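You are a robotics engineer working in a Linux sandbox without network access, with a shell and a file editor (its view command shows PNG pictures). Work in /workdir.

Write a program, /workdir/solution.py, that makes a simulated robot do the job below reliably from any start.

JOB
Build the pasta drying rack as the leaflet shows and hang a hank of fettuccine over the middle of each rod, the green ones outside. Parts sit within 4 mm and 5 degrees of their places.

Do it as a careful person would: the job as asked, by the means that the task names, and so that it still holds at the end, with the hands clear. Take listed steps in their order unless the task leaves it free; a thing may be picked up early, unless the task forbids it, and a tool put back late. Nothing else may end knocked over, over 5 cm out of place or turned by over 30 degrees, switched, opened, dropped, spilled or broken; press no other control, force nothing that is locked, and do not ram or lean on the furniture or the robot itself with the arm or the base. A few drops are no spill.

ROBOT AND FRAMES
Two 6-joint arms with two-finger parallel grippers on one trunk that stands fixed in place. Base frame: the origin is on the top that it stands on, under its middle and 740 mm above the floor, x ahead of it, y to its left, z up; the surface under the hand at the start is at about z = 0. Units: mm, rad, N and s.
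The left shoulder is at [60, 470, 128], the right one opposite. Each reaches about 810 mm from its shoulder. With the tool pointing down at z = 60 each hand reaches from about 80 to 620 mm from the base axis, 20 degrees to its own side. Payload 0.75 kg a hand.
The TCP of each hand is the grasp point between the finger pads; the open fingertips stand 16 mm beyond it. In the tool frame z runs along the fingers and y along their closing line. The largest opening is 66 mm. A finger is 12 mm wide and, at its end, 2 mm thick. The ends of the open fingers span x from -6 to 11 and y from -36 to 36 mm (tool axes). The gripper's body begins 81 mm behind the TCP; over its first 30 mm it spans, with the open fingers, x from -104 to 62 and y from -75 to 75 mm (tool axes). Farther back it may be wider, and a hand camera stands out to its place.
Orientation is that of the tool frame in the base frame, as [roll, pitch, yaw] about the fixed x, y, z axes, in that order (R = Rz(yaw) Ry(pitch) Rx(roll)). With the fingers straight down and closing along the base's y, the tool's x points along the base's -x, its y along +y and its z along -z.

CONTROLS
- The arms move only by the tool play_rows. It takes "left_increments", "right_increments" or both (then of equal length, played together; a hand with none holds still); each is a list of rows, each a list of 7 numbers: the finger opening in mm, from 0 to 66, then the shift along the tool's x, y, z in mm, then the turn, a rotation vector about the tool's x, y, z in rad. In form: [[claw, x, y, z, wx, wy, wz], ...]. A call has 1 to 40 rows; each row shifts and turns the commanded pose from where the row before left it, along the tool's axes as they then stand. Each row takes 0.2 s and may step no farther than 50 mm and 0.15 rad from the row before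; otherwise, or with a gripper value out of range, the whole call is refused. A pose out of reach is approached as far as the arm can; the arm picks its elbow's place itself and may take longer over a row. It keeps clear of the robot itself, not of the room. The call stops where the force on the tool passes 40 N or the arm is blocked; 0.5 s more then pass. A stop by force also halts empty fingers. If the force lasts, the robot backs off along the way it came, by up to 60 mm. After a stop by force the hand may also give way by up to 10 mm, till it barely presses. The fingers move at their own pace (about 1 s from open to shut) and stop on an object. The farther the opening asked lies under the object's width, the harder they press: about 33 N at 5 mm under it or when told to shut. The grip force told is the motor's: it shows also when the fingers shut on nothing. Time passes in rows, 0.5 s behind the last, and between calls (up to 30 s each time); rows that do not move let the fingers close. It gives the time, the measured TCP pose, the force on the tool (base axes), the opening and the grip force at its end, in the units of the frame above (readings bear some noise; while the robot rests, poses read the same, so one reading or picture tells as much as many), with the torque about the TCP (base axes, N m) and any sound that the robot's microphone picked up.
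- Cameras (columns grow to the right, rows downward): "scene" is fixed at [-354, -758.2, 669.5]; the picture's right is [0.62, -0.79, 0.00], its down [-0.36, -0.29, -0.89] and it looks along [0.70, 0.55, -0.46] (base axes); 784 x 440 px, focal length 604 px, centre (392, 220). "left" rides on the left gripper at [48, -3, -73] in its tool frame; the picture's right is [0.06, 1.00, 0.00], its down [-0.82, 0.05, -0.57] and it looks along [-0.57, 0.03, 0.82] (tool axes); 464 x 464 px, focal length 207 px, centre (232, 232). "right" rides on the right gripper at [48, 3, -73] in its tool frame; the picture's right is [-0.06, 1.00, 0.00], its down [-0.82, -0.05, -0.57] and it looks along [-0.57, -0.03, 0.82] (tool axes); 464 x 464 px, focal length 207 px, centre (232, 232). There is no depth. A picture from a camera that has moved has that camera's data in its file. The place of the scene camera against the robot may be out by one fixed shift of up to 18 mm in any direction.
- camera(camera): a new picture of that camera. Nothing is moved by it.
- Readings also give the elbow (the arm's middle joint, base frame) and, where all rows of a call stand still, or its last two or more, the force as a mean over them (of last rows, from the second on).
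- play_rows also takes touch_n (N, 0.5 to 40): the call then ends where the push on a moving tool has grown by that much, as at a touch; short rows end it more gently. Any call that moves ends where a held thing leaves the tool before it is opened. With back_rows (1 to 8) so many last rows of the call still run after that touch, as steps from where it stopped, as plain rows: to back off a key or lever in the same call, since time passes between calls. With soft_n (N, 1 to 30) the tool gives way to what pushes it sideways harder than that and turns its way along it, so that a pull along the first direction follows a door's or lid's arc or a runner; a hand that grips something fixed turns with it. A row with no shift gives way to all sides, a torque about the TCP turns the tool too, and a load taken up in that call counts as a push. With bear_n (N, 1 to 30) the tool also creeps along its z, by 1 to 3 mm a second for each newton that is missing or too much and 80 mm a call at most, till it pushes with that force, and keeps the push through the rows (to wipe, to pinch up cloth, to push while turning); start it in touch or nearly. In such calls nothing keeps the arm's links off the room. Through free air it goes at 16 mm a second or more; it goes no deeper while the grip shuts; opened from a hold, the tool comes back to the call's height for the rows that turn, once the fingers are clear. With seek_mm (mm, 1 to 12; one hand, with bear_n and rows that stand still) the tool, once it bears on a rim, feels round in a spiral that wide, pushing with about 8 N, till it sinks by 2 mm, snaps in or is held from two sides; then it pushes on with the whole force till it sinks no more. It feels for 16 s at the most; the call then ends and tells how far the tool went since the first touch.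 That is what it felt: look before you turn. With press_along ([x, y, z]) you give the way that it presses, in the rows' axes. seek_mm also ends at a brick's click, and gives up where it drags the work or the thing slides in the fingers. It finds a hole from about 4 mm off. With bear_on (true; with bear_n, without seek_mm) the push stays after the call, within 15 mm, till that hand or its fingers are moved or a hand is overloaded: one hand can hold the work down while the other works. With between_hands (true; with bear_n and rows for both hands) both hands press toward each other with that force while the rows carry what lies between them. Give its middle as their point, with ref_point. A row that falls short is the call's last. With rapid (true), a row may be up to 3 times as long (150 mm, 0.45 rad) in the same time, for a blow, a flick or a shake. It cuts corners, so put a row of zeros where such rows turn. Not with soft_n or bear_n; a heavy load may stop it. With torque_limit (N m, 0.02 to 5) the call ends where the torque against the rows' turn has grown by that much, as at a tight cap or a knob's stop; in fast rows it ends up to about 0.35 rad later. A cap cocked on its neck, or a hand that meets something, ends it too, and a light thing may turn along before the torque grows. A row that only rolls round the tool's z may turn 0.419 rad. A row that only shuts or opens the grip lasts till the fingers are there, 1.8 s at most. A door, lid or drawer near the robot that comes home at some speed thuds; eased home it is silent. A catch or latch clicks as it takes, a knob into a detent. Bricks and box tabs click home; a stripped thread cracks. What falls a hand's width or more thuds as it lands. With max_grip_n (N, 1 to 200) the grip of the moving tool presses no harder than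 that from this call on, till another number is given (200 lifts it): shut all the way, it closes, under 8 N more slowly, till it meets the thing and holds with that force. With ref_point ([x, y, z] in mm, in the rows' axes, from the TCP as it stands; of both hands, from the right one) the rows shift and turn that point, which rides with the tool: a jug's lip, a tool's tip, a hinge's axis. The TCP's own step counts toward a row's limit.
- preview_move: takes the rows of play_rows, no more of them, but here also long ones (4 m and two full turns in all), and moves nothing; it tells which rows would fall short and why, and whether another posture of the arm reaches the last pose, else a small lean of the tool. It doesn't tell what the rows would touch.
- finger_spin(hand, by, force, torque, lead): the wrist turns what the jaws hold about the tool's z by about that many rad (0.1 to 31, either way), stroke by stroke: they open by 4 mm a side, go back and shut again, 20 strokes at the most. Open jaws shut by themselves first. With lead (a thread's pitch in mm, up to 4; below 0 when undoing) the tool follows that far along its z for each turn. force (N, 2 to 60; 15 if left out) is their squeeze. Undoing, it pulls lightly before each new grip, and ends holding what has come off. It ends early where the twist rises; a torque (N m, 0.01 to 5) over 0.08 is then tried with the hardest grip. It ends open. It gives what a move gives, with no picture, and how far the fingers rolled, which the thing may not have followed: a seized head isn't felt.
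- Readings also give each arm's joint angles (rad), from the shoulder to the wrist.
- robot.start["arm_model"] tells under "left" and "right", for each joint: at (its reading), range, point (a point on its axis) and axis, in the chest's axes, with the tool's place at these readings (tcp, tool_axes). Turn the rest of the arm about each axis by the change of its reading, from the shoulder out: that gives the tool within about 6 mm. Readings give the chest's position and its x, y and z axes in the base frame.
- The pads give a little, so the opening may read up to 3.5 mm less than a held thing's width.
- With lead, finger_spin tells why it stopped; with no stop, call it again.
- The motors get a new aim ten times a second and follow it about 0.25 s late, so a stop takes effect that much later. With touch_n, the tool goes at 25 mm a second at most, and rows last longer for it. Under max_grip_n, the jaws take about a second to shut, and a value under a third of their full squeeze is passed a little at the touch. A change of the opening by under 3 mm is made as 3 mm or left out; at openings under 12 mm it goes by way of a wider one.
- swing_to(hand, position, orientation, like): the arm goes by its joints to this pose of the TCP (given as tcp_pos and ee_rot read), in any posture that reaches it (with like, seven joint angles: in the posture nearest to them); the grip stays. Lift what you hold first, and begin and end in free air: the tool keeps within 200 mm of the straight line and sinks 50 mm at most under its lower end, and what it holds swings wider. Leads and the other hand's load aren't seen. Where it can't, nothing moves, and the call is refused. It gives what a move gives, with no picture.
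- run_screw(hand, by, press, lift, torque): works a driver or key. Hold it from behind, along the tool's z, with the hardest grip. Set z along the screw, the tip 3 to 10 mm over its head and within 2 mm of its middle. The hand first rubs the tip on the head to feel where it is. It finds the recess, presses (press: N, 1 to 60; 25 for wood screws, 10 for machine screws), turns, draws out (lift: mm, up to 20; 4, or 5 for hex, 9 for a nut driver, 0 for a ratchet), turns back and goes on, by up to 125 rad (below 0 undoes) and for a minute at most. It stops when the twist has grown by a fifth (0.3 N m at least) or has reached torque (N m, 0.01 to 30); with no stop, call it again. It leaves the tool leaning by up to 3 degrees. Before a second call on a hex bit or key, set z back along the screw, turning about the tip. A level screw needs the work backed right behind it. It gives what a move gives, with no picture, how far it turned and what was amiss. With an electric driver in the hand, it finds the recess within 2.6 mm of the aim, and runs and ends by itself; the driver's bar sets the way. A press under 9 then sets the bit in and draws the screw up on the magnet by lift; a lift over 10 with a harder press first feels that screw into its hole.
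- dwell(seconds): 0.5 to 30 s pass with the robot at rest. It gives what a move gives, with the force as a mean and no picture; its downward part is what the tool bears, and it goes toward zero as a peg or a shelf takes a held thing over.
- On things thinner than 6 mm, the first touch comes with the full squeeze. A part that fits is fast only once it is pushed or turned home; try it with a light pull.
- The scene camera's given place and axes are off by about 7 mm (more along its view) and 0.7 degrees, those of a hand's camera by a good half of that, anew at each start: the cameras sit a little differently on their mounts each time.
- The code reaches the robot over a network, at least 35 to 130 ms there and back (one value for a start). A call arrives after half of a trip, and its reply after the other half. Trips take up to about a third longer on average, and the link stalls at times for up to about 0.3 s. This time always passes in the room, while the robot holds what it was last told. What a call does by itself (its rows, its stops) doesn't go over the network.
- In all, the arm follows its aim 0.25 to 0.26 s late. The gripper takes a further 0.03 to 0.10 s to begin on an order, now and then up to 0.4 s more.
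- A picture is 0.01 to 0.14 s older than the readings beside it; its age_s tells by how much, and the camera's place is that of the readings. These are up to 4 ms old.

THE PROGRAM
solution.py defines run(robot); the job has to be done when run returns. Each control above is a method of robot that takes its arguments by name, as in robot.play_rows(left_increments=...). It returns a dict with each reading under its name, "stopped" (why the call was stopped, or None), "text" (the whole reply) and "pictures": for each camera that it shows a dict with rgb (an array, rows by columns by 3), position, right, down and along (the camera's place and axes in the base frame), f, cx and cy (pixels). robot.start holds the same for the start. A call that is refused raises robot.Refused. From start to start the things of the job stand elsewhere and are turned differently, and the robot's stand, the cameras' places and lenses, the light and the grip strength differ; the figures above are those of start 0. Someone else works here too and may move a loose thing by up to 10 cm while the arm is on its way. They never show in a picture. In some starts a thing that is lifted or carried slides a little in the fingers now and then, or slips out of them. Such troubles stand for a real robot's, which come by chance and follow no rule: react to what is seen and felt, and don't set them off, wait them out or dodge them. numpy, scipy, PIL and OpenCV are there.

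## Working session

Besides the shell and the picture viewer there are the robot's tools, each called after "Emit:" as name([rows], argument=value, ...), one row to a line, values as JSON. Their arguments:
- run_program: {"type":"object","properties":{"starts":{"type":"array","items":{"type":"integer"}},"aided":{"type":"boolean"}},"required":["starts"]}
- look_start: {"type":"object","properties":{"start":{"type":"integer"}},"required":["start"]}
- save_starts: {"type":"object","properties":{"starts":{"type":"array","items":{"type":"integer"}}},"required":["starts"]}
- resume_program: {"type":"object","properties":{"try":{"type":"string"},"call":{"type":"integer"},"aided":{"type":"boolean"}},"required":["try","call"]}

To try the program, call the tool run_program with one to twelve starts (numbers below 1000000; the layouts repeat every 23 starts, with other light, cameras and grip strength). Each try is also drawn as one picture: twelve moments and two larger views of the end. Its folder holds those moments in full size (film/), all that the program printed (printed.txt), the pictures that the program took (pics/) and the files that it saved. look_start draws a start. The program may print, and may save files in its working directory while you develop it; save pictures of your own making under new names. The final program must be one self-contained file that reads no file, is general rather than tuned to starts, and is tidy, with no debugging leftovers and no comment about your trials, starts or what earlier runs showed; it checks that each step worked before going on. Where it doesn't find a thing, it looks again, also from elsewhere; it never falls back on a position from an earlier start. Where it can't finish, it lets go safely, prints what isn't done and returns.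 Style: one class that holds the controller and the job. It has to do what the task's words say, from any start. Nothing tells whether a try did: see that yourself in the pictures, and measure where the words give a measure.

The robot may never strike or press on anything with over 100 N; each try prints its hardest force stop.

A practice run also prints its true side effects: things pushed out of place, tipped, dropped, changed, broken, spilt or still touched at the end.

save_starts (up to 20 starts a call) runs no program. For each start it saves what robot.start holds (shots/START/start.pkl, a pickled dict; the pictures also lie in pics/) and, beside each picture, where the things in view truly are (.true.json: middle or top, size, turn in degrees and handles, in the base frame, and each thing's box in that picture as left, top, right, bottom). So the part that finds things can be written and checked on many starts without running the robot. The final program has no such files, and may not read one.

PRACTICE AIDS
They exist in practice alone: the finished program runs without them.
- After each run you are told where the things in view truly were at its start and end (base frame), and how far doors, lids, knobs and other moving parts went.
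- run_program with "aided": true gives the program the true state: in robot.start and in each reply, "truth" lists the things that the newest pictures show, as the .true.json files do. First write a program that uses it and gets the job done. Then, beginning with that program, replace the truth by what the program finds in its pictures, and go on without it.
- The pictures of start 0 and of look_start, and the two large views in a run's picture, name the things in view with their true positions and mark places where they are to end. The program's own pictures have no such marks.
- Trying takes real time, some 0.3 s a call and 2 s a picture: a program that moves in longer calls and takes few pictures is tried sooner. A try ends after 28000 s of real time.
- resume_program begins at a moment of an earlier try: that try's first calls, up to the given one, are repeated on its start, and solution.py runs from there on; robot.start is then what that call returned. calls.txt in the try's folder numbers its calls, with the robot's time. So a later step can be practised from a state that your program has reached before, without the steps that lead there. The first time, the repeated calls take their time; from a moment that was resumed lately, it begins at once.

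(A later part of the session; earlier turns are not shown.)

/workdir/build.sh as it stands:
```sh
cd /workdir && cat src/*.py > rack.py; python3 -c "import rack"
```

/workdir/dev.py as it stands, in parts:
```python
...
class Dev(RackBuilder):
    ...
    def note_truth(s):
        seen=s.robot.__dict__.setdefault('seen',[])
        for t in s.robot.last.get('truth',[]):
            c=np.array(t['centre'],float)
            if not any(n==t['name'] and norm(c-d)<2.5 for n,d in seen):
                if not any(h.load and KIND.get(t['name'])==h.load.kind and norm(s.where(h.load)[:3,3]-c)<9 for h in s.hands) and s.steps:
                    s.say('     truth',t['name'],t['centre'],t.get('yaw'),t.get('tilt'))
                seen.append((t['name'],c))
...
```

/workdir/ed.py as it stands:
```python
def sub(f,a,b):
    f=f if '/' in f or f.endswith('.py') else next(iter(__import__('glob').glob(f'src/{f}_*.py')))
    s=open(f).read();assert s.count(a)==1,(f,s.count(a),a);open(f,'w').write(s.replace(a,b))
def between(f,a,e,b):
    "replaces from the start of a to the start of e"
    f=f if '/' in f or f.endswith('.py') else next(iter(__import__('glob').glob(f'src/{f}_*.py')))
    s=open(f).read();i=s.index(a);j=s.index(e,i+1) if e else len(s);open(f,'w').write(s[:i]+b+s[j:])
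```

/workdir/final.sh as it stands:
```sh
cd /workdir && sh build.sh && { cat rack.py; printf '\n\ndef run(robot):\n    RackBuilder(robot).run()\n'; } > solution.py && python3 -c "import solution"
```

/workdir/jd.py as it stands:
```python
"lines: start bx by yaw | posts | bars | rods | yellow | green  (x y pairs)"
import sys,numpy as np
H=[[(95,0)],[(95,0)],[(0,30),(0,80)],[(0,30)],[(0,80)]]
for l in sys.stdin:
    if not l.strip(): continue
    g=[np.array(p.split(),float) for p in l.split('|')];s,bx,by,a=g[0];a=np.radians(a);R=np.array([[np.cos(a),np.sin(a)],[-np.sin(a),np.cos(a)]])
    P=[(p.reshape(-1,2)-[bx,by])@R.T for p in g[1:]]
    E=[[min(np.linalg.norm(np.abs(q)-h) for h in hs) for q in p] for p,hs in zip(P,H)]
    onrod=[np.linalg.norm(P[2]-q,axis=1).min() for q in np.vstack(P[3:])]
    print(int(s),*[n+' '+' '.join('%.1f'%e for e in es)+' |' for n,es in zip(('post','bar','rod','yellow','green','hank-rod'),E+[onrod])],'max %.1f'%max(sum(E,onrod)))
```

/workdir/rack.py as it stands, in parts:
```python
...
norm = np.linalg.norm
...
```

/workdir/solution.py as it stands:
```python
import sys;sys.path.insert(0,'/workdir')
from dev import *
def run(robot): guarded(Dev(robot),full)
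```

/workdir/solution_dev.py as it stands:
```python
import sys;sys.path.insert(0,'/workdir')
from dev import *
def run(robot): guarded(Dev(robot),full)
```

View /workdir/runs/035_start211/film.png

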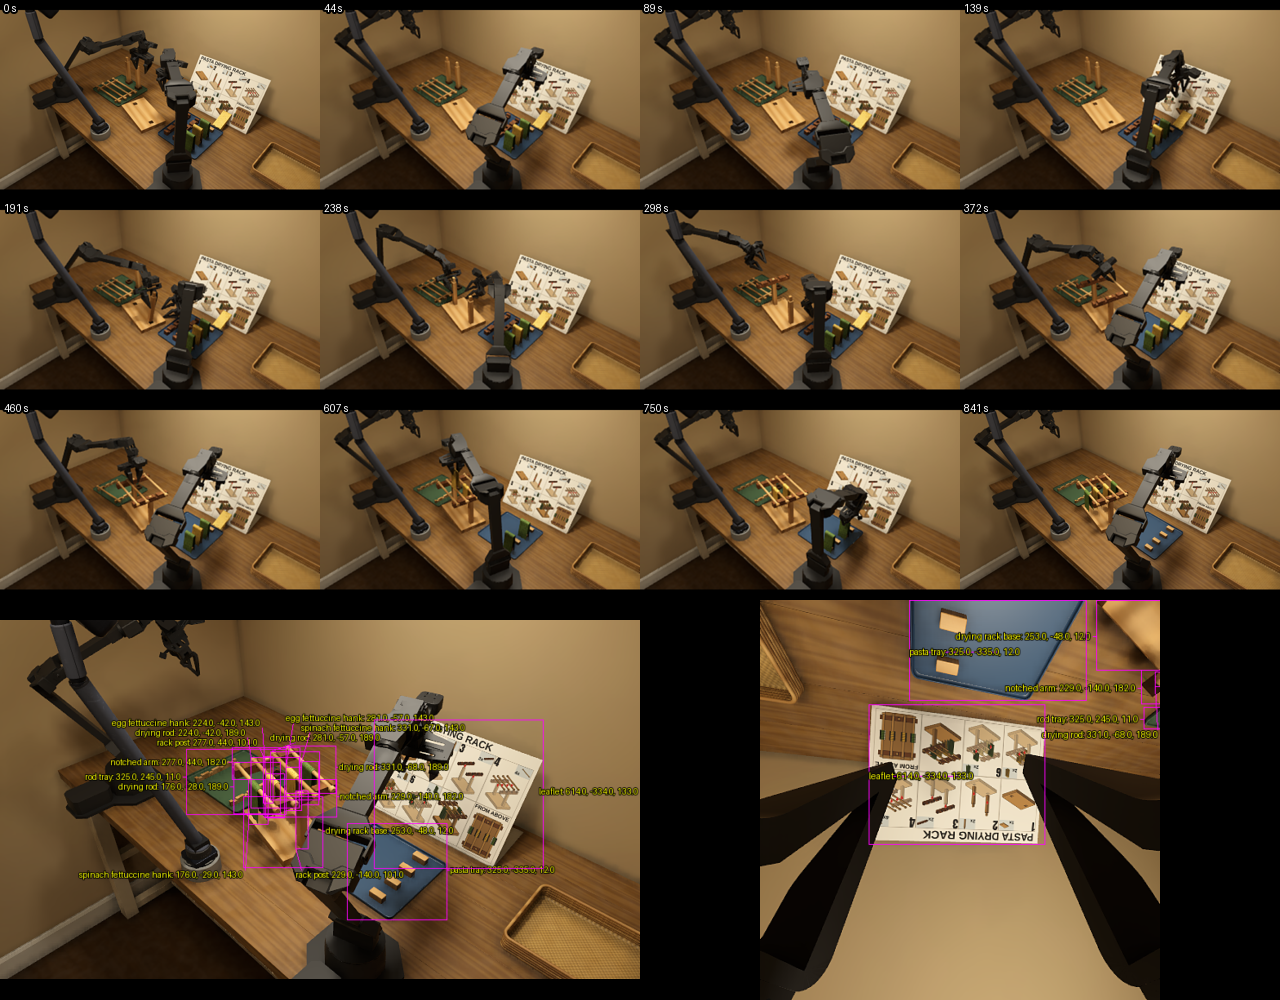

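```bash
cd /workdir && sh final.sh && cp solution.py solution_036.py && wc solution.py && grep -nE "open\(|import |pickle|truth|print\(" solution.py && tail -8 solution.py
```

```text
  2259  14078 114036 solution.py
8:from itertools import islice, product, takewhile
9:from types import SimpleNamespace as Record
11:import cv2
12:import numpy as np
13:from scipy.spatial.transform import Rotation
2215:            print(f"Trouble: {trouble}")
2246:        print("Not done: " + "; ".join(left) + "." if left else "The rack is built and the pasta hangs on it.")
            self.free_hand(hand)
        for hand in self.hands:
            self.attempt(self.park, hand)
        self.report()


def run(robot):
    RackBuilder(robot).run()
```

Emit:
run_program(starts=[212,213,214,215,216,217,218,219,220,221,222,223])

```text
start 212: the program ran to its end; ended at 760 s after 446 calls; force stops 0; side effects: none; picture: runs/036_start212/film.png
truly, at the start (base frame, mm): drying rack base middle [306.0, -7.0, 12.0], turned 10.0 degrees; rack post middle [417.0, 265.0, 101.0], turned -90.0 degrees; notched arm middle [323.0, -232.0, 17.0], turned -87.0 degrees; rack post middle [417.0, 170.0, 101.0], turned -90.0 degrees; notched arm middle [325.0, -292.0, 17.0], turned -87.0 degrees; drying rod middle [230.0, 245.0, 22.0], turned -90.0 degrees; spinach fettuccine hank middle [240.0, -384.0, 59.0], turned -87.0 degrees; drying rod middle [273.0, 245.0, 22.0], turned -90.0 degrees; egg fettuccine hank middle [300.0, -381.0, 59.0], turned -87.0 degrees; drying rod middle [316.0, 245.0, 22.0], turned -90.0 degrees; egg fettuccine hank middle [420.0, -375.0, 59.0], turned -87.0 degrees; drying rod middle [359.0, 245.0, 22.0], turned -90.0 degrees; spinach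 fettuccine hank middle [360.0, -378.0, 59.0], turned -87.0 degrees; pasta tray middle [327.0, -320.0, 12.0], turned -87.0 degrees; rod tray middle [325.0, 245.0, 11.0], turned -90.0 degrees; leaflet middle [610.0, -384.0, 133.0], turned -88.0 degrees
truly, at the end (base frame, mm): drying rack base middle [306.0, -7.0, 12.0], turned 10.0 degrees; rack post middle [400.0, 9.0, 101.0], turned -80.0 degrees; notched arm middle [399.0, 9.0, 182.0], turned -170.0 degrees; rack post middle [212.0, -23.0, 101.0], turned -170.0 degrees; notched arm middle [213.0, -23.0, 182.0], turned -170.0 degrees; drying rod middle [301.0, 23.0, 189.0], turned -170.0 degrees; spinach fettuccine hank middle [319.0, -85.0, 143.0], turned 10.0 degrees; drying rod middle [313.0, -36.0, 189.0], turned -170.0 degrees; egg fettuccine hank middle [311.0, -36.0, 143.0], turned -170.0 degrees; drying rod middle [293.0, 72.0, 189.0], turned 10.0 degrees; egg fettuccine hank middle [302.0, 23.0, 143.0], turned 10.0 degrees; drying rod middle [320.0, -85.0, 189.0], turned 10.0 degrees; spinach fettuccine hank middle [292.0, 72.0, 143.0], turned 10.0 degrees; pasta tray middle [327.0, -320.0, 12.0], turned -87.0 degrees; rod tray middle [324.0, 245.0, 11.0], turned -90.0 degrees; leaflet middle [610.0, -384.0, 133.0], turned -88.0 degrees
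Trouble: the bar is not where it was
The rack is built and the pasta hangs on it.

start 213: the program ran to its end; ended at 793 s after 475 calls; force stops 0; side effects: none; picture: runs/036_start213/film.png
truly, at the start (base frame, mm): drying rack base middle [247.0, -60.0, 12.0], turned -169.0 degrees; rack post middle [417.0, 265.0, 101.0], turned -90.0 degrees; notched arm middle [325.0, -247.0, 17.0], turned -92.0 degrees; rack post middle [417.0, 170.0, 101.0], turned -90.0 degrees; notched arm middle [322.0, -327.0, 17.0], turned 80.0 degrees; drying rod middle [230.0, 245.0, 22.0], turned -90.0 degrees; spinach fettuccine hank middle [229.0, -391.0, 59.0], turned -92.0 degrees; drying rod middle [273.0, 245.0, 22.0], turned -90.0 degrees; egg fettuccine hank middle [289.0, -394.0, 59.0], turned -92.0 degrees; drying rod middle [316.0, 245.0, 22.0], turned -90.0 degrees; egg fettuccine hank middle [490.0, -405.0, 35.0], turned -92.0 degrees; drying rod middle [359.0, 245.0, 22.0], turned -90.0 degrees; spinach fettuccine hank middle [349.0, -396.0, 59.0], turned -92.0 degrees; rod tray middle [325.0, 245.0, 11.0], turned -90.0 degrees; pasta tray middle [321.0, -335.0, 12.0], turned -92.0 degrees; leaflet middle [615.0, -326.0, 133.0], turned -91.0 degrees
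truly, at the end (base frame, mm): drying rack base middle [247.0, -59.0, 12.0], turned -169.0 degrees; rack post middle [340.0, -41.0, 101.0], turned -79.0 degrees; notched arm middle [154.0, -77.0, 182.0], turned -169.0 degrees; rack post middle [154.0, -78.0, 101.0], turned -79.0 degrees; notched arm middle [340.0, -40.0, 182.0], turned -169.0 degrees; drying rod middle [242.0, -29.0, 189.0], turned 11.0 degrees; spinach fettuccine hank middle [264.0, -137.0, 143.0], turned 11.0 degrees; drying rod middle [231.0, 20.0, 189.0], turned 11.0 degrees; egg fettuccine hank middle [251.0, -89.0, 143.0], turned 11.0 degrees; drying rod middle [253.0, -89.0, 189.0], turned -169.0 degrees; egg fettuccine hank middle [241.0, -29.0, 143.0], turned -169.0 degrees; drying rod middle [264.0, -137.0, 189.0], turned -169.0 degrees; spinach fettuccine hank middle [231.0, 20.0, 143.0], turned -169.0 degrees; pasta tray middle [321.0, -335.0, 12.0], turned -92.0 degrees; rod tray middle [325.0, 245.0, 11.0], turned -90.0 degrees; leaflet middle [615.0, -326.0, 133.0], turned -91.0 degrees
The rack is built and the pasta hangs on it.

start 214: the program ran to its end; ended at 736 s after 448 calls; force stops 0; side effects: none; picture: runs/036_start214/film.png
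truly, at the start (base frame, mm): drying rack base middle [325.0, -141.0, 12.0], turned 13.0 degrees; rack post middle [417.0, 165.0, 101.0], turned -90.0 degrees; notched arm middle [343.0, -318.0, 17.0], turned -101.0 degrees; rack post middle [417.0, 70.0, 101.0], turned -90.0 degrees; notched arm middle [331.0, -377.0, 17.0], turned -101.0 degrees; drying rod middle [230.0, 145.0, 22.0], turned -90.0 degrees; spinach fettuccine hank middle [227.0, -447.0, 59.0], turned -101.0 degrees; drying rod middle [273.0, 145.0, 22.0], turned -90.0 degrees; egg fettuccine hank middle [285.0, -458.0, 59.0], turned -101.0 degrees; drying rod middle [316.0, 145.0, 22.0], turned -90.0 degrees; egg fettuccine hank middle [403.0, -480.0, 59.0], turned -101.0 degrees; drying rod middle [359.0, 145.0, 22.0], turned -90.0 degrees; spinach fettuccine hank middle [344.0, -469.0, 59.0], turned -101.0 degrees; pasta tray middle [326.0, -405.0, 12.0], turned -101.0 degrees; rod tray middle [325.0, 145.0, 11.0], turned -90.0 degrees; leaflet middle [615.0, -472.0, 133.0], turned -92.0 degrees
truly, at the end (base frame, mm): drying rack base middle [326.0, -140.0, 12.0], turned 13.0 degrees; rack post middle [419.0, -119.0, 101.0], turned -78.0 degrees; notched arm middle [418.0, -119.0, 182.0], turned -168.0 degrees; rack post middle [233.0, -161.0, 101.0], turned -77.0 degrees; notched arm middle [233.0, -161.0, 182.0], turned 13.0 degrees; drying rod middle [341.0, -218.0, 189.0], turned -167.0 degrees; spinach fettuccine hank middle [308.0, -63.0, 143.0], turned 13.0 degrees; drying rod middle [307.0, -62.0, 189.0], turned -167.0 degrees; egg fettuccine hank middle [318.0, -111.0, 143.0], turned -167.0 degrees; drying rod middle [318.0, -111.0, 189.0], turned 13.0 degrees; egg fettuccine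 hank middle [332.0, -169.0, 143.0], turned -167.0 degrees; drying rod middle [331.0, -169.0, 189.0], turned 13.0 degrees; spinach fettuccine hank middle [342.0, -218.0, 143.0], turned -167.0 degrees; pasta tray middle [326.0, -405.0, 12.0], turned -101.0 degrees; leaflet middle [615.0, -472.0, 133.0], turned -92.0 degrees; rod tray middle [325.0, 145.0, 11.0], turned -90.0 degrees
The rack is built and the pasta hangs on it.

start 215: the program ran to its end; ended at 648 s after 399 calls; force stops 0; side effects: none; picture: runs/036_start215/film.png
truly, at the start (base frame, mm): drying rack base middle [301.0, -181.0, 12.0], turned 169.0 degrees; rack post middle [417.0, 165.0, 101.0], turned -90.0 degrees; notched arm middle [325.0, -347.0, 17.0], turned -90.0 degrees; rack post middle [417.0, 70.0, 101.0], turned -90.0 degrees; notched arm middle [325.0, -407.0, 17.0], turned -90.0 degrees; drying rod middle [230.0, 145.0, 22.0], turned -90.0 degrees; spinach fettuccine hank middle [235.0, -495.0, 59.0], turned -90.0 degrees; drying rod middle [273.0, 145.0, 22.0], turned -90.0 degrees; egg fettuccine hank middle [295.0, -495.0, 59.0], turned -90.0 degrees; drying rod middle [316.0, 145.0, 22.0], turned -90.0 degrees; egg fettuccine hank middle [415.0, -495.0, 59.0], turned -90.0 degrees; drying rod middle [359.0, 145.0, 22.0], turned -90.0 degrees; spinach fettuccine hank middle [355.0, -495.0, 59.0], turned -90.0 degrees; pasta tray middle [325.0, -435.0, 12.0], turned -90.0 degrees; leaflet middle [610.0, -480.0, 133.0], turned -90.0 degrees; rod tray middle [325.0, 145.0, 11.0], turned -90.0 degrees
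truly, at the end (base frame, mm): drying rack base middle [302.0, -182.0, 12.0], turned 169.0 degrees; rack post middle [209.0, -164.0, 101.0], turned -101.0 degrees; notched arm middle [208.0, -164.0, 182.0], turned -11.0 degrees; rack post middle [395.0, -199.0, 101.0], turned 169.0 degrees; notched arm middle [395.0, -199.0, 182.0], turned -11.0 degrees; drying rod middle [296.0, -212.0, 189.0], turned 169.0 degrees; spinach fettuccine hank middle [316.0, -103.0, 143.0], turned 169.0 degrees; drying rod middle [285.0, -260.0, 189.0], turned 170.0 degrees; egg fettuccine hank middle [295.0, -211.0, 143.0], turned 169.0 degrees; drying rod middle [316.0, -103.0, 189.0], turned 169.0 degrees; egg fettuccine hank middle [308.0, -152.0, 143.0], turned -11.0 degrees; drying rod middle [309.0, -152.0, 189.0], turned 169.0 degrees; spinach fettuccine hank middle [287.0, -260.0, 143.0], turned 170.0 degrees; pasta tray middle [325.0, -435.0, 12.0], turned -90.0 degrees; leaflet middle [610.0, -480.0, 133.0], turned -90.0 degrees; rod tray middle [325.0, 145.0, 11.0], turned -90.0 degrees
The rack is built and the pasta hangs on it.

start 216: the program ran to its end; ended at 813 s after 496 calls; force stops 0; side effects: none; picture: runs/036_start216/film.png
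truly, at the start (base frame, mm): drying rack base middle [371.0, -29.0, 12.0], turned 156.0 degrees; rack post middle [417.0, 265.0, 101.0], turned -90.0 degrees; notched arm middle [325.0, -247.0, 17.0], turned -90.0 degrees; rack post middle [417.0, 170.0, 101.0], turned -90.0 degrees; notched arm middle [369.0, -186.0, 13.0], turned 95.0 degrees; drying rod middle [230.0, 245.0, 22.0], turned -90.0 degrees; spinach fettuccine hank middle [235.0, -395.0, 59.0], turned -90.0 degrees; drying rod middle [273.0, 245.0, 22.0], turned -90.0 degrees; egg fettuccine hank middle [295.0, -395.0, 59.0], turned -90.0 degrees; drying rod middle [316.0, 245.0, 22.0], turned -90.0 degrees; egg fettuccine hank middle [415.0, -395.0, 59.0], turned -90.0 degrees; drying rod middle [359.0, 245.0, 22.0], turned -90.0 degrees; spinach fettuccine hank middle [355.0, -395.0, 59.0], turned -90.0 degrees; rod tray middle [325.0, 245.0, 11.0], turned -90.0 degrees; pasta tray middle [325.0, -335.0, 12.0], turned -90.0 degrees; leaflet middle [610.0, -380.0, 133.0], turned -90.0 degrees
truly, at the end (base frame, mm): drying rack base middle [371.0, -29.0, 12.0], turned 156.0 degrees; rack post middle [284.0, 10.0, 101.0], turned -114.0 degrees; notched arm middle [285.0, 9.0, 182.0], turned 156.0 degrees; rack post middle [458.0, -67.0, 101.0], turned -24.0 degrees; notched arm middle [458.0, -68.0, 182.0], turned -23.0 degrees; drying rod middle [382.0, -1.0, 189.0], turned 156.0 degrees; spinach fettuccine hank middle [403.0, 44.0, 143.0], turned 156.0 degrees; drying rod middle [402.0, 44.0, 189.0], turned 156.0 degrees; egg fettuccine hank middle [359.0, -57.0, 143.0], turned 156.0 degrees; drying rod middle [359.0, -57.0, 189.0], turned 156.0 degrees; egg fettuccine hank middle [383.0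, -2.0, 143.0], turned 156.0 degrees; drying rod middle [341.0, -103.0, 189.0], turned 156.0 degrees; spinach fettuccine hank middle [340.0, -103.0, 143.0], turned -24.0 degrees; pasta tray middle [325.0, -335.0, 12.0], turned -90.0 degrees; rod tray middle [324.0, 245.0, 11.0], turned -90.0 degrees; leaflet middle [612.0, -379.0, 133.0], turned -90.0 degrees
The rack is built and the pasta hangs on it.

start 217: the program ran to its end; ended at 663 s after 418 calls; force stops 0; side effects: none; picture: runs/036_start217/film.png
truly, at the start (base frame, mm): drying rack base middle [298.0, -57.0, 12.0], turned -1.0 degrees; rack post middle [417.0, 265.0, 101.0], turned -90.0 degrees; notched arm middle [324.0, -251.0, 17.0], turned -92.0 degrees; rack post middle [417.0, 170.0, 101.0], turned -90.0 degrees; notched arm middle [322.0, -311.0, 17.0], turned -92.0 degrees; drying rod middle [230.0, 245.0, 22.0], turned -90.0 degrees; spinach fettuccine hank middle [229.0, -396.0, 59.0], turned -92.0 degrees; drying rod middle [273.0, 245.0, 22.0], turned -90.0 degrees; egg fettuccine hank middle [289.0, -398.0, 59.0], turned -92.0 degrees; drying rod middle [316.0, 245.0, 22.0], turned -90.0 degrees; egg fettuccine hank middle [409.0, -402.0, 59.0], turned -92.0 degrees; drying rod middle [359.0, 245.0, 22.0], turned -90.0 degrees; spinach fettuccine hank middle [349.0, -400.0, 59.0], turned -92.0 degrees; pasta tray middle [321.0, -339.0, 12.0], turned -92.0 degrees; leaflet middle [610.0, -380.0, 133.0], turned -90.0 degrees; rod tray middle [325.0, 245.0, 11.0], turned -90.0 degrees
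truly, at the end (base frame, mm): drying rack base middle [299.0, -57.0, 12.0], turned -1.0 degrees; rack post middle [393.0, -59.0, 101.0], turned -91.0 degrees; notched arm middle [204.0, -54.0, 182.0], turned 178.0 degrees; rack post middle [204.0, -54.0, 101.0], turned 179.0 degrees; notched arm middle [393.0, -59.0, 182.0], turned -1.0 degrees; drying rod middle [300.0, -27.0, 189.0], turned 178.0 degrees; spinach fettuccine hank middle [296.0, -137.0, 143.0], turned 179.0 degrees; drying rod middle [298.0, -87.0, 189.0], turned -1.0 degrees; egg fettuccine hank middle [298.0, -87.0, 143.0], turned -1.0 degrees; drying rod middle [301.0, 23.0, 189.0], turned -1.0 degrees; egg fettuccine hank middle [299.0, -27.0, 143.0], turned 179.0 degrees; drying rod middle [296.0, -137.0, 189.0], turned -2.0 degrees; spinach fettuccine hank middle [301.0, 24.0, 143.0], turned 179.0 degrees; pasta tray middle [321.0, -339.0, 12.0], turned -92.0 degrees; rod tray middle [324.0, 245.0, 11.0], turned -90.0 degrees; leaflet middle [610.0, -380.0, 133.0], turned -90.0 degrees
The rack is built and the pasta hangs on it.

start 218: the program ran to its end; ended at 845 s after 482 calls; force stops 0; side effects: none; picture: runs/036_start218/film.png
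truly, at the start (base frame, mm): drying rack base middle [276.0, -26.0, 12.0], turned -26.0 degrees; rack post middle [417.0, 265.0, 101.0], turned -90.0 degrees; notched arm middle [331.0, -220.0, 17.0], turned -92.0 degrees; rack post middle [417.0, 170.0, 101.0], turned -90.0 degrees; notched arm middle [329.0, -280.0, 17.0], turned -92.0 degrees; drying rod middle [230.0, 245.0, 22.0], turned -90.0 degrees; spinach fettuccine hank middle [236.0, -365.0, 59.0], turned -92.0 degrees; drying rod middle [273.0, 245.0, 22.0], turned -90.0 degrees; egg fettuccine hank middle [292.0, -328.0, 59.0], turned -169.0 degrees; drying rod middle [316.0, 245.0, 22.0], turned -90.0 degrees; egg fettuccine hank middle [416.0, -371.0, 59.0], turned -92.0 degrees; drying rod middle [359.0, 245.0, 22.0], turned -90.0 degrees; spinach fettuccine hank middle [356.0, -369.0, 59.0], turned -92.0 degrees; pasta tray middle [328.0, -308.0, 12.0], turned -92.0 degrees; rod tray middle [325.0, 245.0, 11.0], turned -90.0 degrees; leaflet middle [610.0, -383.0, 133.0], turned -90.0 degrees
truly, at the end (base frame, mm): drying rack base middle [275.0, -23.0, 12.0], turned -26.0 degrees; rack post middle [361.0, -65.0, 101.0], turned -116.0 degrees; notched arm middle [361.0, -65.0, 182.0], turned 154.0 degrees; rack post middle [190.0, 18.0, 101.0], turned -116.0 degrees; notched arm middle [189.0, 18.0, 182.0], turned 154.0 degrees; drying rod middle [287.0, 4.0, 189.0], turned -26.0 degrees; spinach fettuccine hank middle [310.0, 48.0, 143.0], turned 154.0 degrees; drying rod middle [310.0, 48.0, 189.0], turned -26.0 degrees; egg fettuccine hank middle [288.0, 4.0, 143.0], turned -26.0 degrees; drying rod middle [261.0, -51.0, 189.0], turned 154.0 degrees; egg fettuccine hank middle [261.0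, -51.0, 143.0], turned -26.0 degrees; drying rod middle [238.0, -95.0, 189.0], turned -26.0 degrees; spinach fettuccine hank middle [239.0, -96.0, 143.0], turned 154.0 degrees; pasta tray middle [328.0, -308.0, 12.0], turned -92.0 degrees; rod tray middle [324.0, 245.0, 11.0], turned -90.0 degrees; leaflet middle [610.0, -383.0, 133.0], turned -90.0 degrees
The rack is built and the pasta hangs on it.

start 219: the program ran to its end; ended at 617 s after 399 calls; force stops 0; side effects: none; picture: runs/036_start219/film.png
truly, at the start (base frame, mm): drying rack base middle [249.0, -47.0, 12.0], turned 20.0 degrees; rack post middle [417.0, 265.0, 101.0], turned -90.0 degrees; notched arm middle [332.0, -231.0, 17.0], turned -95.0 degrees; rack post middle [417.0, 170.0, 101.0], turned -90.0 degrees; notched arm middle [327.0, -291.0, 17.0], turned -95.0 degrees; drying rod middle [230.0, 245.0, 22.0], turned -90.0 degrees; spinach fettuccine hank middle [230.0, -371.0, 59.0], turned -95.0 degrees; drying rod middle [273.0, 245.0, 22.0], turned -90.0 degrees; egg fettuccine hank middle [289.0, -376.0, 59.0], turned -95.0 degrees; drying rod middle [316.0, 245.0, 22.0], turned -90.0 degrees; egg fettuccine hank middle [409.0, -387.0, 59.0], turned -95.0 degrees; drying rod middle [359.0, 245.0, 22.0], turned -90.0 degrees; spinach fettuccine hank middle [349.0, -381.0, 59.0], turned -95.0 degrees; rod tray middle [325.0, 245.0, 11.0], turned -90.0 degrees; pasta tray middle [324.0, -319.0, 12.0], turned -95.0 degrees; leaflet middle [613.0, -282.0, 133.0], turned -92.0 degrees
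truly, at the end (base frame, mm): drying rack base middle [249.0, -46.0, 12.0], turned 19.0 degrees; rack post middle [159.0, -78.0, 101.0], turned -161.0 degrees; notched arm middle [159.0, -78.0, 182.0], turned -160.0 degrees; rack post middle [338.0, -15.0, 101.0], turned -71.0 degrees; notched arm middle [338.0, -14.0, 182.0], turned 19.0 degrees; drying rod middle [240.0, -17.0, 189.0], turned -160.0 degrees; spinach fettuccine hank middle [222.0, 30.0, 143.0], turned 20.0 degrees; drying rod middle [260.0, -74.0, 189.0], turned -160.0 degrees; egg fettuccine hank middle [259.0, -74.0, 143.0], turned -161.0 degrees; drying rod middle [223.0, 30.0, 189.0], turned -160.0 degrees; egg fettuccine hank middle [239.0, -17.0, 143.0], turned -160.0 degrees; drying rod middle [277.0, -121.0, 189.0], turned -161.0 degrees; spinach fettuccine hank middle [277.0, -121.0, 143.0], turned 19.0 degrees; pasta tray middle [324.0, -319.0, 12.0], turned -95.0 degrees; rod tray middle [325.0, 245.0, 11.0], turned -90.0 degrees; leaflet middle [613.0, -282.0, 133.0], turned -92.0 degrees
The rack is built and the pasta hangs on it.

start 220: the program ran to its end; ended at 724 s after 441 calls; force stops 0; side effects: none; picture: runs/036_start220/film.png
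truly, at the start (base frame, mm): drying rack base middle [367.0, -35.0, 12.0], turned -16.0 degrees; rack post middle [415.0, 278.0, 101.0], turned -85.0 degrees; notched arm middle [325.0, -247.0, 17.0], turned -90.0 degrees; rack post middle [423.0, 183.0, 101.0], turned -85.0 degrees; notched arm middle [325.0, -307.0, 17.0], turned -90.0 degrees; drying rod middle [230.0, 242.0, 22.0], turned -85.0 degrees; spinach fettuccine hank middle [235.0, -395.0, 59.0], turned -90.0 degrees; drying rod middle [273.0, 245.0, 22.0], turned -85.0 degrees; egg fettuccine hank middle [295.0, -395.0, 59.0], turned -90.0 degrees; drying rod middle [316.0, 249.0, 22.0], turned -85.0 degrees; egg fettuccine hank middle [493.0, -396.0, 39.0], turned -90.0 degrees; drying rod middle [359.0, 253.0, 22.0], turned -85.0 degrees; spinach fettuccine hank middle [355.0, -395.0, 59.0], turned -90.0 degrees; pasta tray middle [325.0, -335.0, 12.0], turned -90.0 degrees; rod tray middle [325.0, 250.0, 11.0], turned -85.0 degrees; leaflet middle [610.0, -380.0, 133.0], turned -90.0 degrees
truly, at the end (base frame, mm): drying rack base middle [367.0, -34.0, 12.0], turned -16.0 degrees; rack post middle [276.0, -9.0, 101.0], turned -106.0 degrees; notched arm middle [276.0, -9.0, 182.0], turned 164.0 degrees; rack post middle [459.0, -60.0, 101.0], turned -16.0 degrees; notched arm middle [459.0, -60.0, 182.0], turned 164.0 degrees; drying rod middle [359.0, -64.0, 189.0], turned 164.0 degrees; spinach fettuccine hank middle [346.0, -111.0, 143.0], turned -16.0 degrees; drying rod middle [376.0, -5.0, 189.0], turned -16.0 degrees; egg fettuccine hank middle [375.0, -5.0, 143.0], turned -16.0 degrees; drying rod middle [391.0, 42.0, 189.0], turned -16.0 degrees; egg fettuccine hank middle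 [358.0, -64.0, 143.0], turned 164.0 degrees; drying rod middle [345.0, -111.0, 189.0], turned -16.0 degrees; spinach fettuccine hank middle [389.0, 42.0, 143.0], turned -16.0 degrees; pasta tray middle [325.0, -335.0, 12.0], turned -90.0 degrees; rod tray middle [325.0, 250.0, 11.0], turned -85.0 degrees; leaflet middle [611.0, -380.0, 133.0], turned -90.0 degrees
The rack is built and the pasta hangs on it.

start 221: the program ran to its end; ended at 648 s after 405 calls; force stops 0; side effects: none; picture: runs/036_start221/film.png
truly, at the start (base frame, mm): drying rack base middle [281.0, -48.0, 12.0], turned 95.0 degrees; rack post middle [417.0, 265.0, 101.0], turned -90.0 degrees; notched arm middle [325.0, -247.0, 17.0], turned -90.0 degrees; rack post middle [417.0, 170.0, 101.0], turned -90.0 degrees; notched arm middle [325.0, -307.0, 17.0], turned -90.0 degrees; drying rod middle [230.0, 245.0, 22.0], turned -90.0 degrees; spinach fettuccine hank middle [235.0, -395.0, 59.0], turned -90.0 degrees; drying rod middle [273.0, 245.0, 22.0], turned -90.0 degrees; egg fettuccine hank middle [295.0, -395.0, 59.0], turned -90.0 degrees; drying rod middle [316.0, 245.0, 22.0], turned -90.0 degrees; egg fettuccine hank middle [415.0, -395.0, 59.0], turned -90.0 degrees; drying rod middle [359.0, 245.0, 22.0], turned -90.0 degrees; spinach fettuccine hank middle [355.0, -395.0, 59.0], turned -90.0 degrees; rod tray middle [325.0, 245.0, 11.0], turned -90.0 degrees; pasta tray middle [325.0, -335.0, 12.0], turned -90.0 degrees
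truly, at the end (base frame, mm): drying rack base middle [281.0, -48.0, 12.0], turned 95.0 degrees; rack post middle [290.0, -143.0, 101.0], turned -85.0 degrees; notched arm middle [290.0, -143.0, 182.0], turned -85.0 degrees; rack post middle [272.0, 46.0, 101.0], turned -85.0 degrees; notched arm middle [272.0, 46.0, 182.0], turned 95.0 degrees; drying rod middle [360.0, -42.0, 189.0], turned 95.0 degrees; spinach fettuccine hank middle [202.0, -57.0, 143.0], turned 95.0 degrees; drying rod middle [202.0, -58.0, 189.0], turned 95.0 degrees; egg fettuccine hank middle [251.0, -51.0, 143.0], turned 95.0 degrees; drying rod middle [251.0, -51.0, 189.0], turned 95.0 degrees; egg fettuccine hank middle [311.0, -46.0, 143.0], turned -85.0 degrees; drying rod middle [311.0, -47.0, 189.0], turned 95.0 degrees; spinach fettuccine hank middle [361.0, -43.0, 143.0], turned 95.0 degrees; pasta tray middle [325.0, -335.0, 12.0], turned -90.0 degrees; rod tray middle [325.0, 245.0, 11.0], turned -90.0 degrees; leaflet middle [613.0, -373.0, 133.0], turned -91.0 degrees
The rack is built and the pasta hangs on it.

start 222: the program ran to its end; ended at 825 s after 536 calls; force stops 0; side effects: none; picture: runs/036_start222/film.png
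truly, at the start (base frame, mm): drying rack base middle [253.0, -43.0, 12.0], turned -96.0 degrees; rack post middle [422.0, 266.0, 101.0], turned -91.0 degrees; notched arm middle [326.0, -237.0, 17.0], turned -90.0 degrees; rack post middle [421.0, 171.0, 101.0], turned -91.0 degrees; notched arm middle [326.0, -297.0, 17.0], turned -90.0 degrees; drying rod middle [235.0, 249.0, 22.0], turned -91.0 degrees; spinach fettuccine hank middle [236.0, -385.0, 59.0], turned -90.0 degrees; drying rod middle [278.0, 248.0, 22.0], turned -91.0 degrees; egg fettuccine hank middle [296.0, -385.0, 59.0], turned -90.0 degrees; drying rod middle [321.0, 248.0, 22.0], turned -91.0 degrees; egg fettuccine hank middle [416.0, -385.0, 59.0], turned -90.0 degrees; drying rod middle [364.0, 247.0, 22.0], turned -91.0 degrees; spinach fettuccine hank middle [356.0, -385.0, 59.0], turned -90.0 degrees; pasta tray middle [326.0, -325.0, 12.0], turned -90.0 degrees; leaflet middle [614.0, -430.0, 133.0], turned -88.0 degrees; rod tray middle [330.0, 247.0, 11.0], turned -91.0 degrees
truly, at the end (base frame, mm): drying rack base middle [253.0, -43.0, 12.0], turned -96.0 degrees; rack post middle [242.0, -137.0, 101.0], turned -97.0 degrees; notched arm middle [242.0, -137.0, 182.0], turned 82.0 degrees; rack post middle [264.0, 51.0, 101.0], turned -97.0 degrees; notched arm middle [264.0, 51.0, 182.0], turned 83.0 degrees; drying rod middle [332.0, -54.0, 189.0], turned 83.0 degrees; spinach fettuccine hank middle [332.0, -53.0, 143.0], turned 83.0 degrees; drying rod middle [174.0, -33.0, 189.0], turned 83.0 degrees; egg fettuccine hank middle [283.0, -45.0, 143.0], turned -97.0 degrees; drying rod middle [283.0, -45.0, 189.0], turned 83.0 degrees; egg fettuccine hank middle [223.0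, -39.0, 143.0], turned 83.0 degrees; drying rod middle [223.0, -39.0, 189.0], turned 83.0 degrees; spinach fettuccine hank middle [174.0, -34.0, 143.0], turned -97.0 degrees; pasta tray middle [326.0, -325.0, 12.0], turned -90.0 degrees; rod tray middle [329.0, 248.0, 11.0], turned -91.0 degrees; leaflet middle [614.0, -430.0, 133.0], turned -88.0 degrees
The rack is built and the pasta hangs on it.

start 223: the program ran to its end; ended at 710 s after 426 calls; force stops 0; side effects: none; picture: runs/036_start223/film.png
truly, at the start (base frame, mm): drying rack base middle [394.0, -52.0, 12.0], turned -75.0 degrees; rack post middle [417.0, 265.0, 101.0], turned -90.0 degrees; notched arm middle [327.0, -251.0, 17.0], turned -91.0 degrees; rack post middle [417.0, 170.0, 101.0], turned -90.0 degrees; notched arm middle [326.0, -311.0, 17.0], turned -91.0 degrees; drying rod middle [230.0, 245.0, 22.0], turned -90.0 degrees; spinach fettuccine hank middle [235.0, -398.0, 59.0], turned -91.0 degrees; drying rod middle [273.0, 245.0, 22.0], turned -90.0 degrees; egg fettuccine hank middle [295.0, -398.0, 59.0], turned -91.0 degrees; drying rod middle [316.0, 245.0, 22.0], turned -90.0 degrees; egg fettuccine hank middle [415.0, -400.0, 59.0], turned -91.0 degrees; drying rod middle [359.0, 245.0, 22.0], turned -90.0 degrees; spinach fettuccine hank middle [355.0, -399.0, 59.0], turned -91.0 degrees; pasta tray middle [326.0, -339.0, 12.0], turned -91.0 degrees; rod tray middle [325.0, 245.0, 11.0], turned -90.0 degrees; leaflet middle [614.0, -384.0, 133.0], turned -90.0 degrees
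truly, at the end (base frame, mm): drying rack base middle [394.0, -52.0, 12.0], turned -75.0 degrees; rack post middle [369.0, 40.0, 101.0], turned -75.0 degrees; notched arm middle [369.0, 40.0, 182.0], turned 105.0 degrees; rack post middle [419.0, -144.0, 101.0], turned -75.0 degrees; notched arm middle [419.0, -144.0, 182.0], turned 105.0 degrees; drying rod middle [471.0, -32.0, 189.0], turned 105.0 degrees; spinach fettuccine hank middle [317.0, -73.0, 143.0], turned 105.0 degrees; drying rod middle [316.0, -73.0, 189.0], turned -75.0 degrees; egg fettuccine hank middle [423.0, -44.0, 143.0], turned -75.0 degrees; drying rod middle [423.0, -44.0, 189.0], turned 105.0 degrees; egg fettuccine hank middle [365.0, -60.0, 143.0], turned -75.0 degrees; drying rod middle [365.0, -60.0, 189.0], turned 105.0 degrees; spinach fettuccine hank middle [471.0, -31.0, 143.0], turned -75.0 degrees; pasta tray middle [326.0, -339.0, 12.0], turned -91.0 degrees; rod tray middle [325.0, 245.0, 11.0], turned -90.0 degrees; leaflet middle [614.0, -384.0, 133.0], turned -90.0 degrees
The rack is built and the pasta hangs on it.
```

```bash
cd /workdir && python3 jd.py <<'E'
212 306 -7 10|400 9 212 -23|399 9 213 -23|301 23 313 -36 293 72 320 -85|311 -36 302 23|319 -85 292 72
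213 247 -59 -169|340 -41 154 -78|154 -77 340 -40|242 -29 231 20 253 -89 264 -137|251 -89 241 -29|264 -137 231 20
214 326 -140 13|419 -119 233 -161|418 -119 233 -161|341 -218 307 -62 318 -111 331 -169|318 -111 332 -169|308 -63 342 -218
215 302 -182 169|209 -164 395 -199|208 -164 395 -199|296 -212 285 -260 316 -103 309 -152|295 -211 308 -152|316 -103 287 -260
216 371 -29 156|284 10 458 -67|285 9 458 -68|382 -1 402 44 359 -57 341 -103|359 -57 383 -2|403 44 340 -103
217 299 -57 -1|393 -59 204 -54|204 -54 393 -59|300 -27 298 -87 301 23 296 -137|298 -87 299 -27|296 -137 301 24
218 275 -23 -26|361 -65 190 18|361 -65 189 18|287 4 310 48 261 -51 238 -95|288 4 261 -51|310 48 239 -96
219 249 -46 19.4|159 -78 338 -15|159 -78 338 -14|240 -17 260 -74 223 30 277 -121|259 -74 239 -17|222 30 277 -121
220 367 -34 -16|276 -9 459 -60|276 -9 459 -60|359 -64 376 -5 391 42 345 -111|375 -5 358 -64|346 -111 389 42
221 281 -48 95|290 -143 272 46|290 -143 272 46|360 -42 202 -58 251 -51 311 -47|251 -51 311 -46|202 -57 361 -43
222 253 -43 -96.4|242 -137 264 51|242 -137 264 51|332 -54 174 -33 283 -45 223 -39|283 -45 223 -39|332 -53 174 -34
223 394 -52 -75|369 40 419 -144|369 40 419 -144|471 -32 316 -73 423 -44 365 -60|423 -44 365 -60|317 -73 471 -31
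E
cat runs/036_start212/printed.txt; ls runs/036_start212/pics | wc -l; head -3 runs/036_start212/calls.txt; grep -n dwell runs/036_start212/calls.txt
```

```text
212 post 0.7 0.7 | bar 0.7 0.7 | rod 0.5 1.9 0.9 0.8 | yellow 0.6 1.3 | green 1.2 0.2 | hank-rod 2.0 1.0 1.0 1.0 | max 2.0
213 post 0.3 0.9 | bar 0.3 0.9 | rod 0.9 0.9 0.6 1.8 | yellow 1.8 0.6 | green 1.8 0.9 | hank-rod 2.0 1.0 0.0 0.0 | max 2.0
214 post 0.6 0.6 | bar 0.7 0.6 | rod 3.0 1.0 1.3 1.8 | yellow 1.3 0.8 | green 0.9 2.0 | hank-rod 0.0 1.0 1.4 1.0 | max 3.0
215 post 0.3 1.2 | bar 0.8 1.2 | rod 0.6 1.8 1.3 1.4 | yellow 1.4 0.6 | green 1.3 0.6 | hank-rod 1.4 1.0 0.0 2.0 | max 2.0
216 post 0.4 0.7 | bar 1.0 0.4 | rod 1.3 1.5 0.6 2.7 | yellow 0.6 0.5 | green 0.5 1.8 | hank-rod 0.0 1.4 1.0 1.0 | max 2.7
217 post 1.0 1.3 | bar 1.3 1.0 | rod 0.5 0.5 0.6 1.6 | yellow 0.5 0.5 | green 1.6 1.2 | hank-rod 0.0 1.0 0.0 1.0 | max 1.6
218 post 0.7 0.8 | bar 0.7 0.9 | rod 1.2 0.9 1.3 1.9 | yellow 0.2 1.3 | green 0.9 1.4 | hank-rod 1.0 0.0 0.0 1.4 | max 1.9
219 post 0.6 0.8 | bar 0.6 0.8 | rod 1.2 1.1 0.8 1.5 | yellow 0.3 0.7 | green 0.7 1.5 | hank-rod 1.0 1.0 1.0 0.0 | max 1.5
220 post 1.2 0.7 | bar 1.2 0.7 | rod 1.2 0.7 2.1 0.1 | yellow 0.3 1.4 | green 1.1 0.9 | hank-rod 1.0 1.0 1.0 2.0 | max 2.1
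221 post 0.8 1.0 | bar 0.8 1.0 | rod 1.2 3.1 0.4 1.6 | yellow 0.4 0.6 | green 2.1 2.0 | hank-rod 0.0 1.0 1.0 1.4 | max 3.1
222 post 0.6 0.6 | bar 0.6 0.6 | rod 2.1 1.2 1.4 0.7 | yellow 1.4 0.7 | green 1.2 0.5 | hank-rod 0.0 0.0 1.0 1.0 | max 2.1
223 post 0.5 0.5 | bar 0.5 0.5 | rod 0.8 0.8 0.2 0.2 | yellow 0.2 0.2 | green 0.4 0.4 | hank-rod 0.0 0.0 1.0 1.0 | max 1.0
Trouble: the bar is not where it was
The rack is built and the pasta hangs on it.
352
1 0.1 s camera
2 0.4 s camera
3 2.8 s play_rows
```

View /workdir/runs/036_start212/film.png

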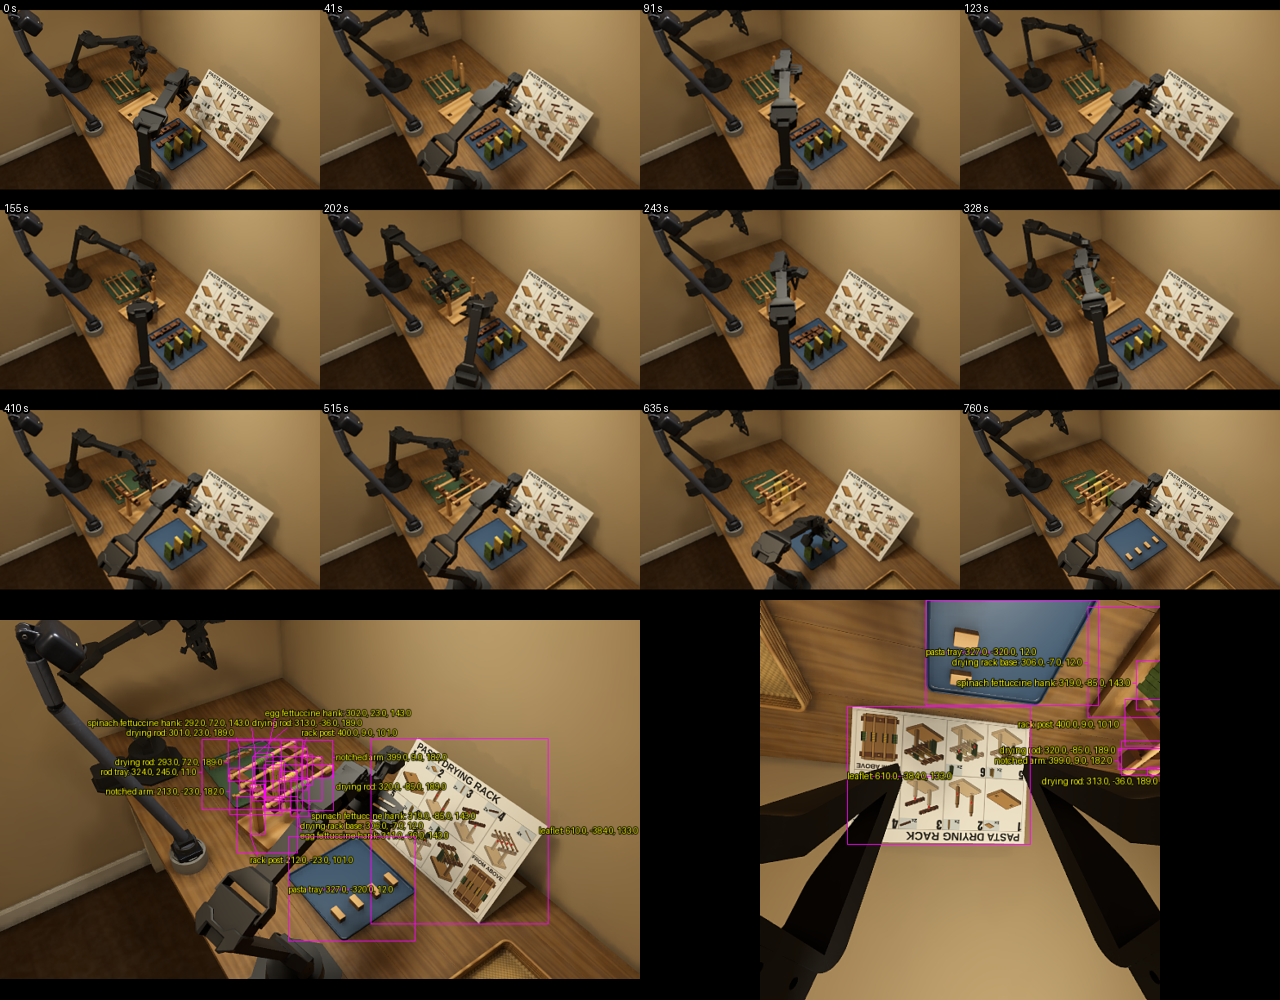

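```bash
cd /workdir && python3 - <<'E'
from ed import *
sub('dev.py',"norm(c-d)<2.5 for n,d in seen","norm(c-d)<(1.3 if n in('leaflet','pasta tray','rod tray') else 2.5) for n,d in seen")
E
cp solution_dev.py solution.py
```

```text
(no output)
```

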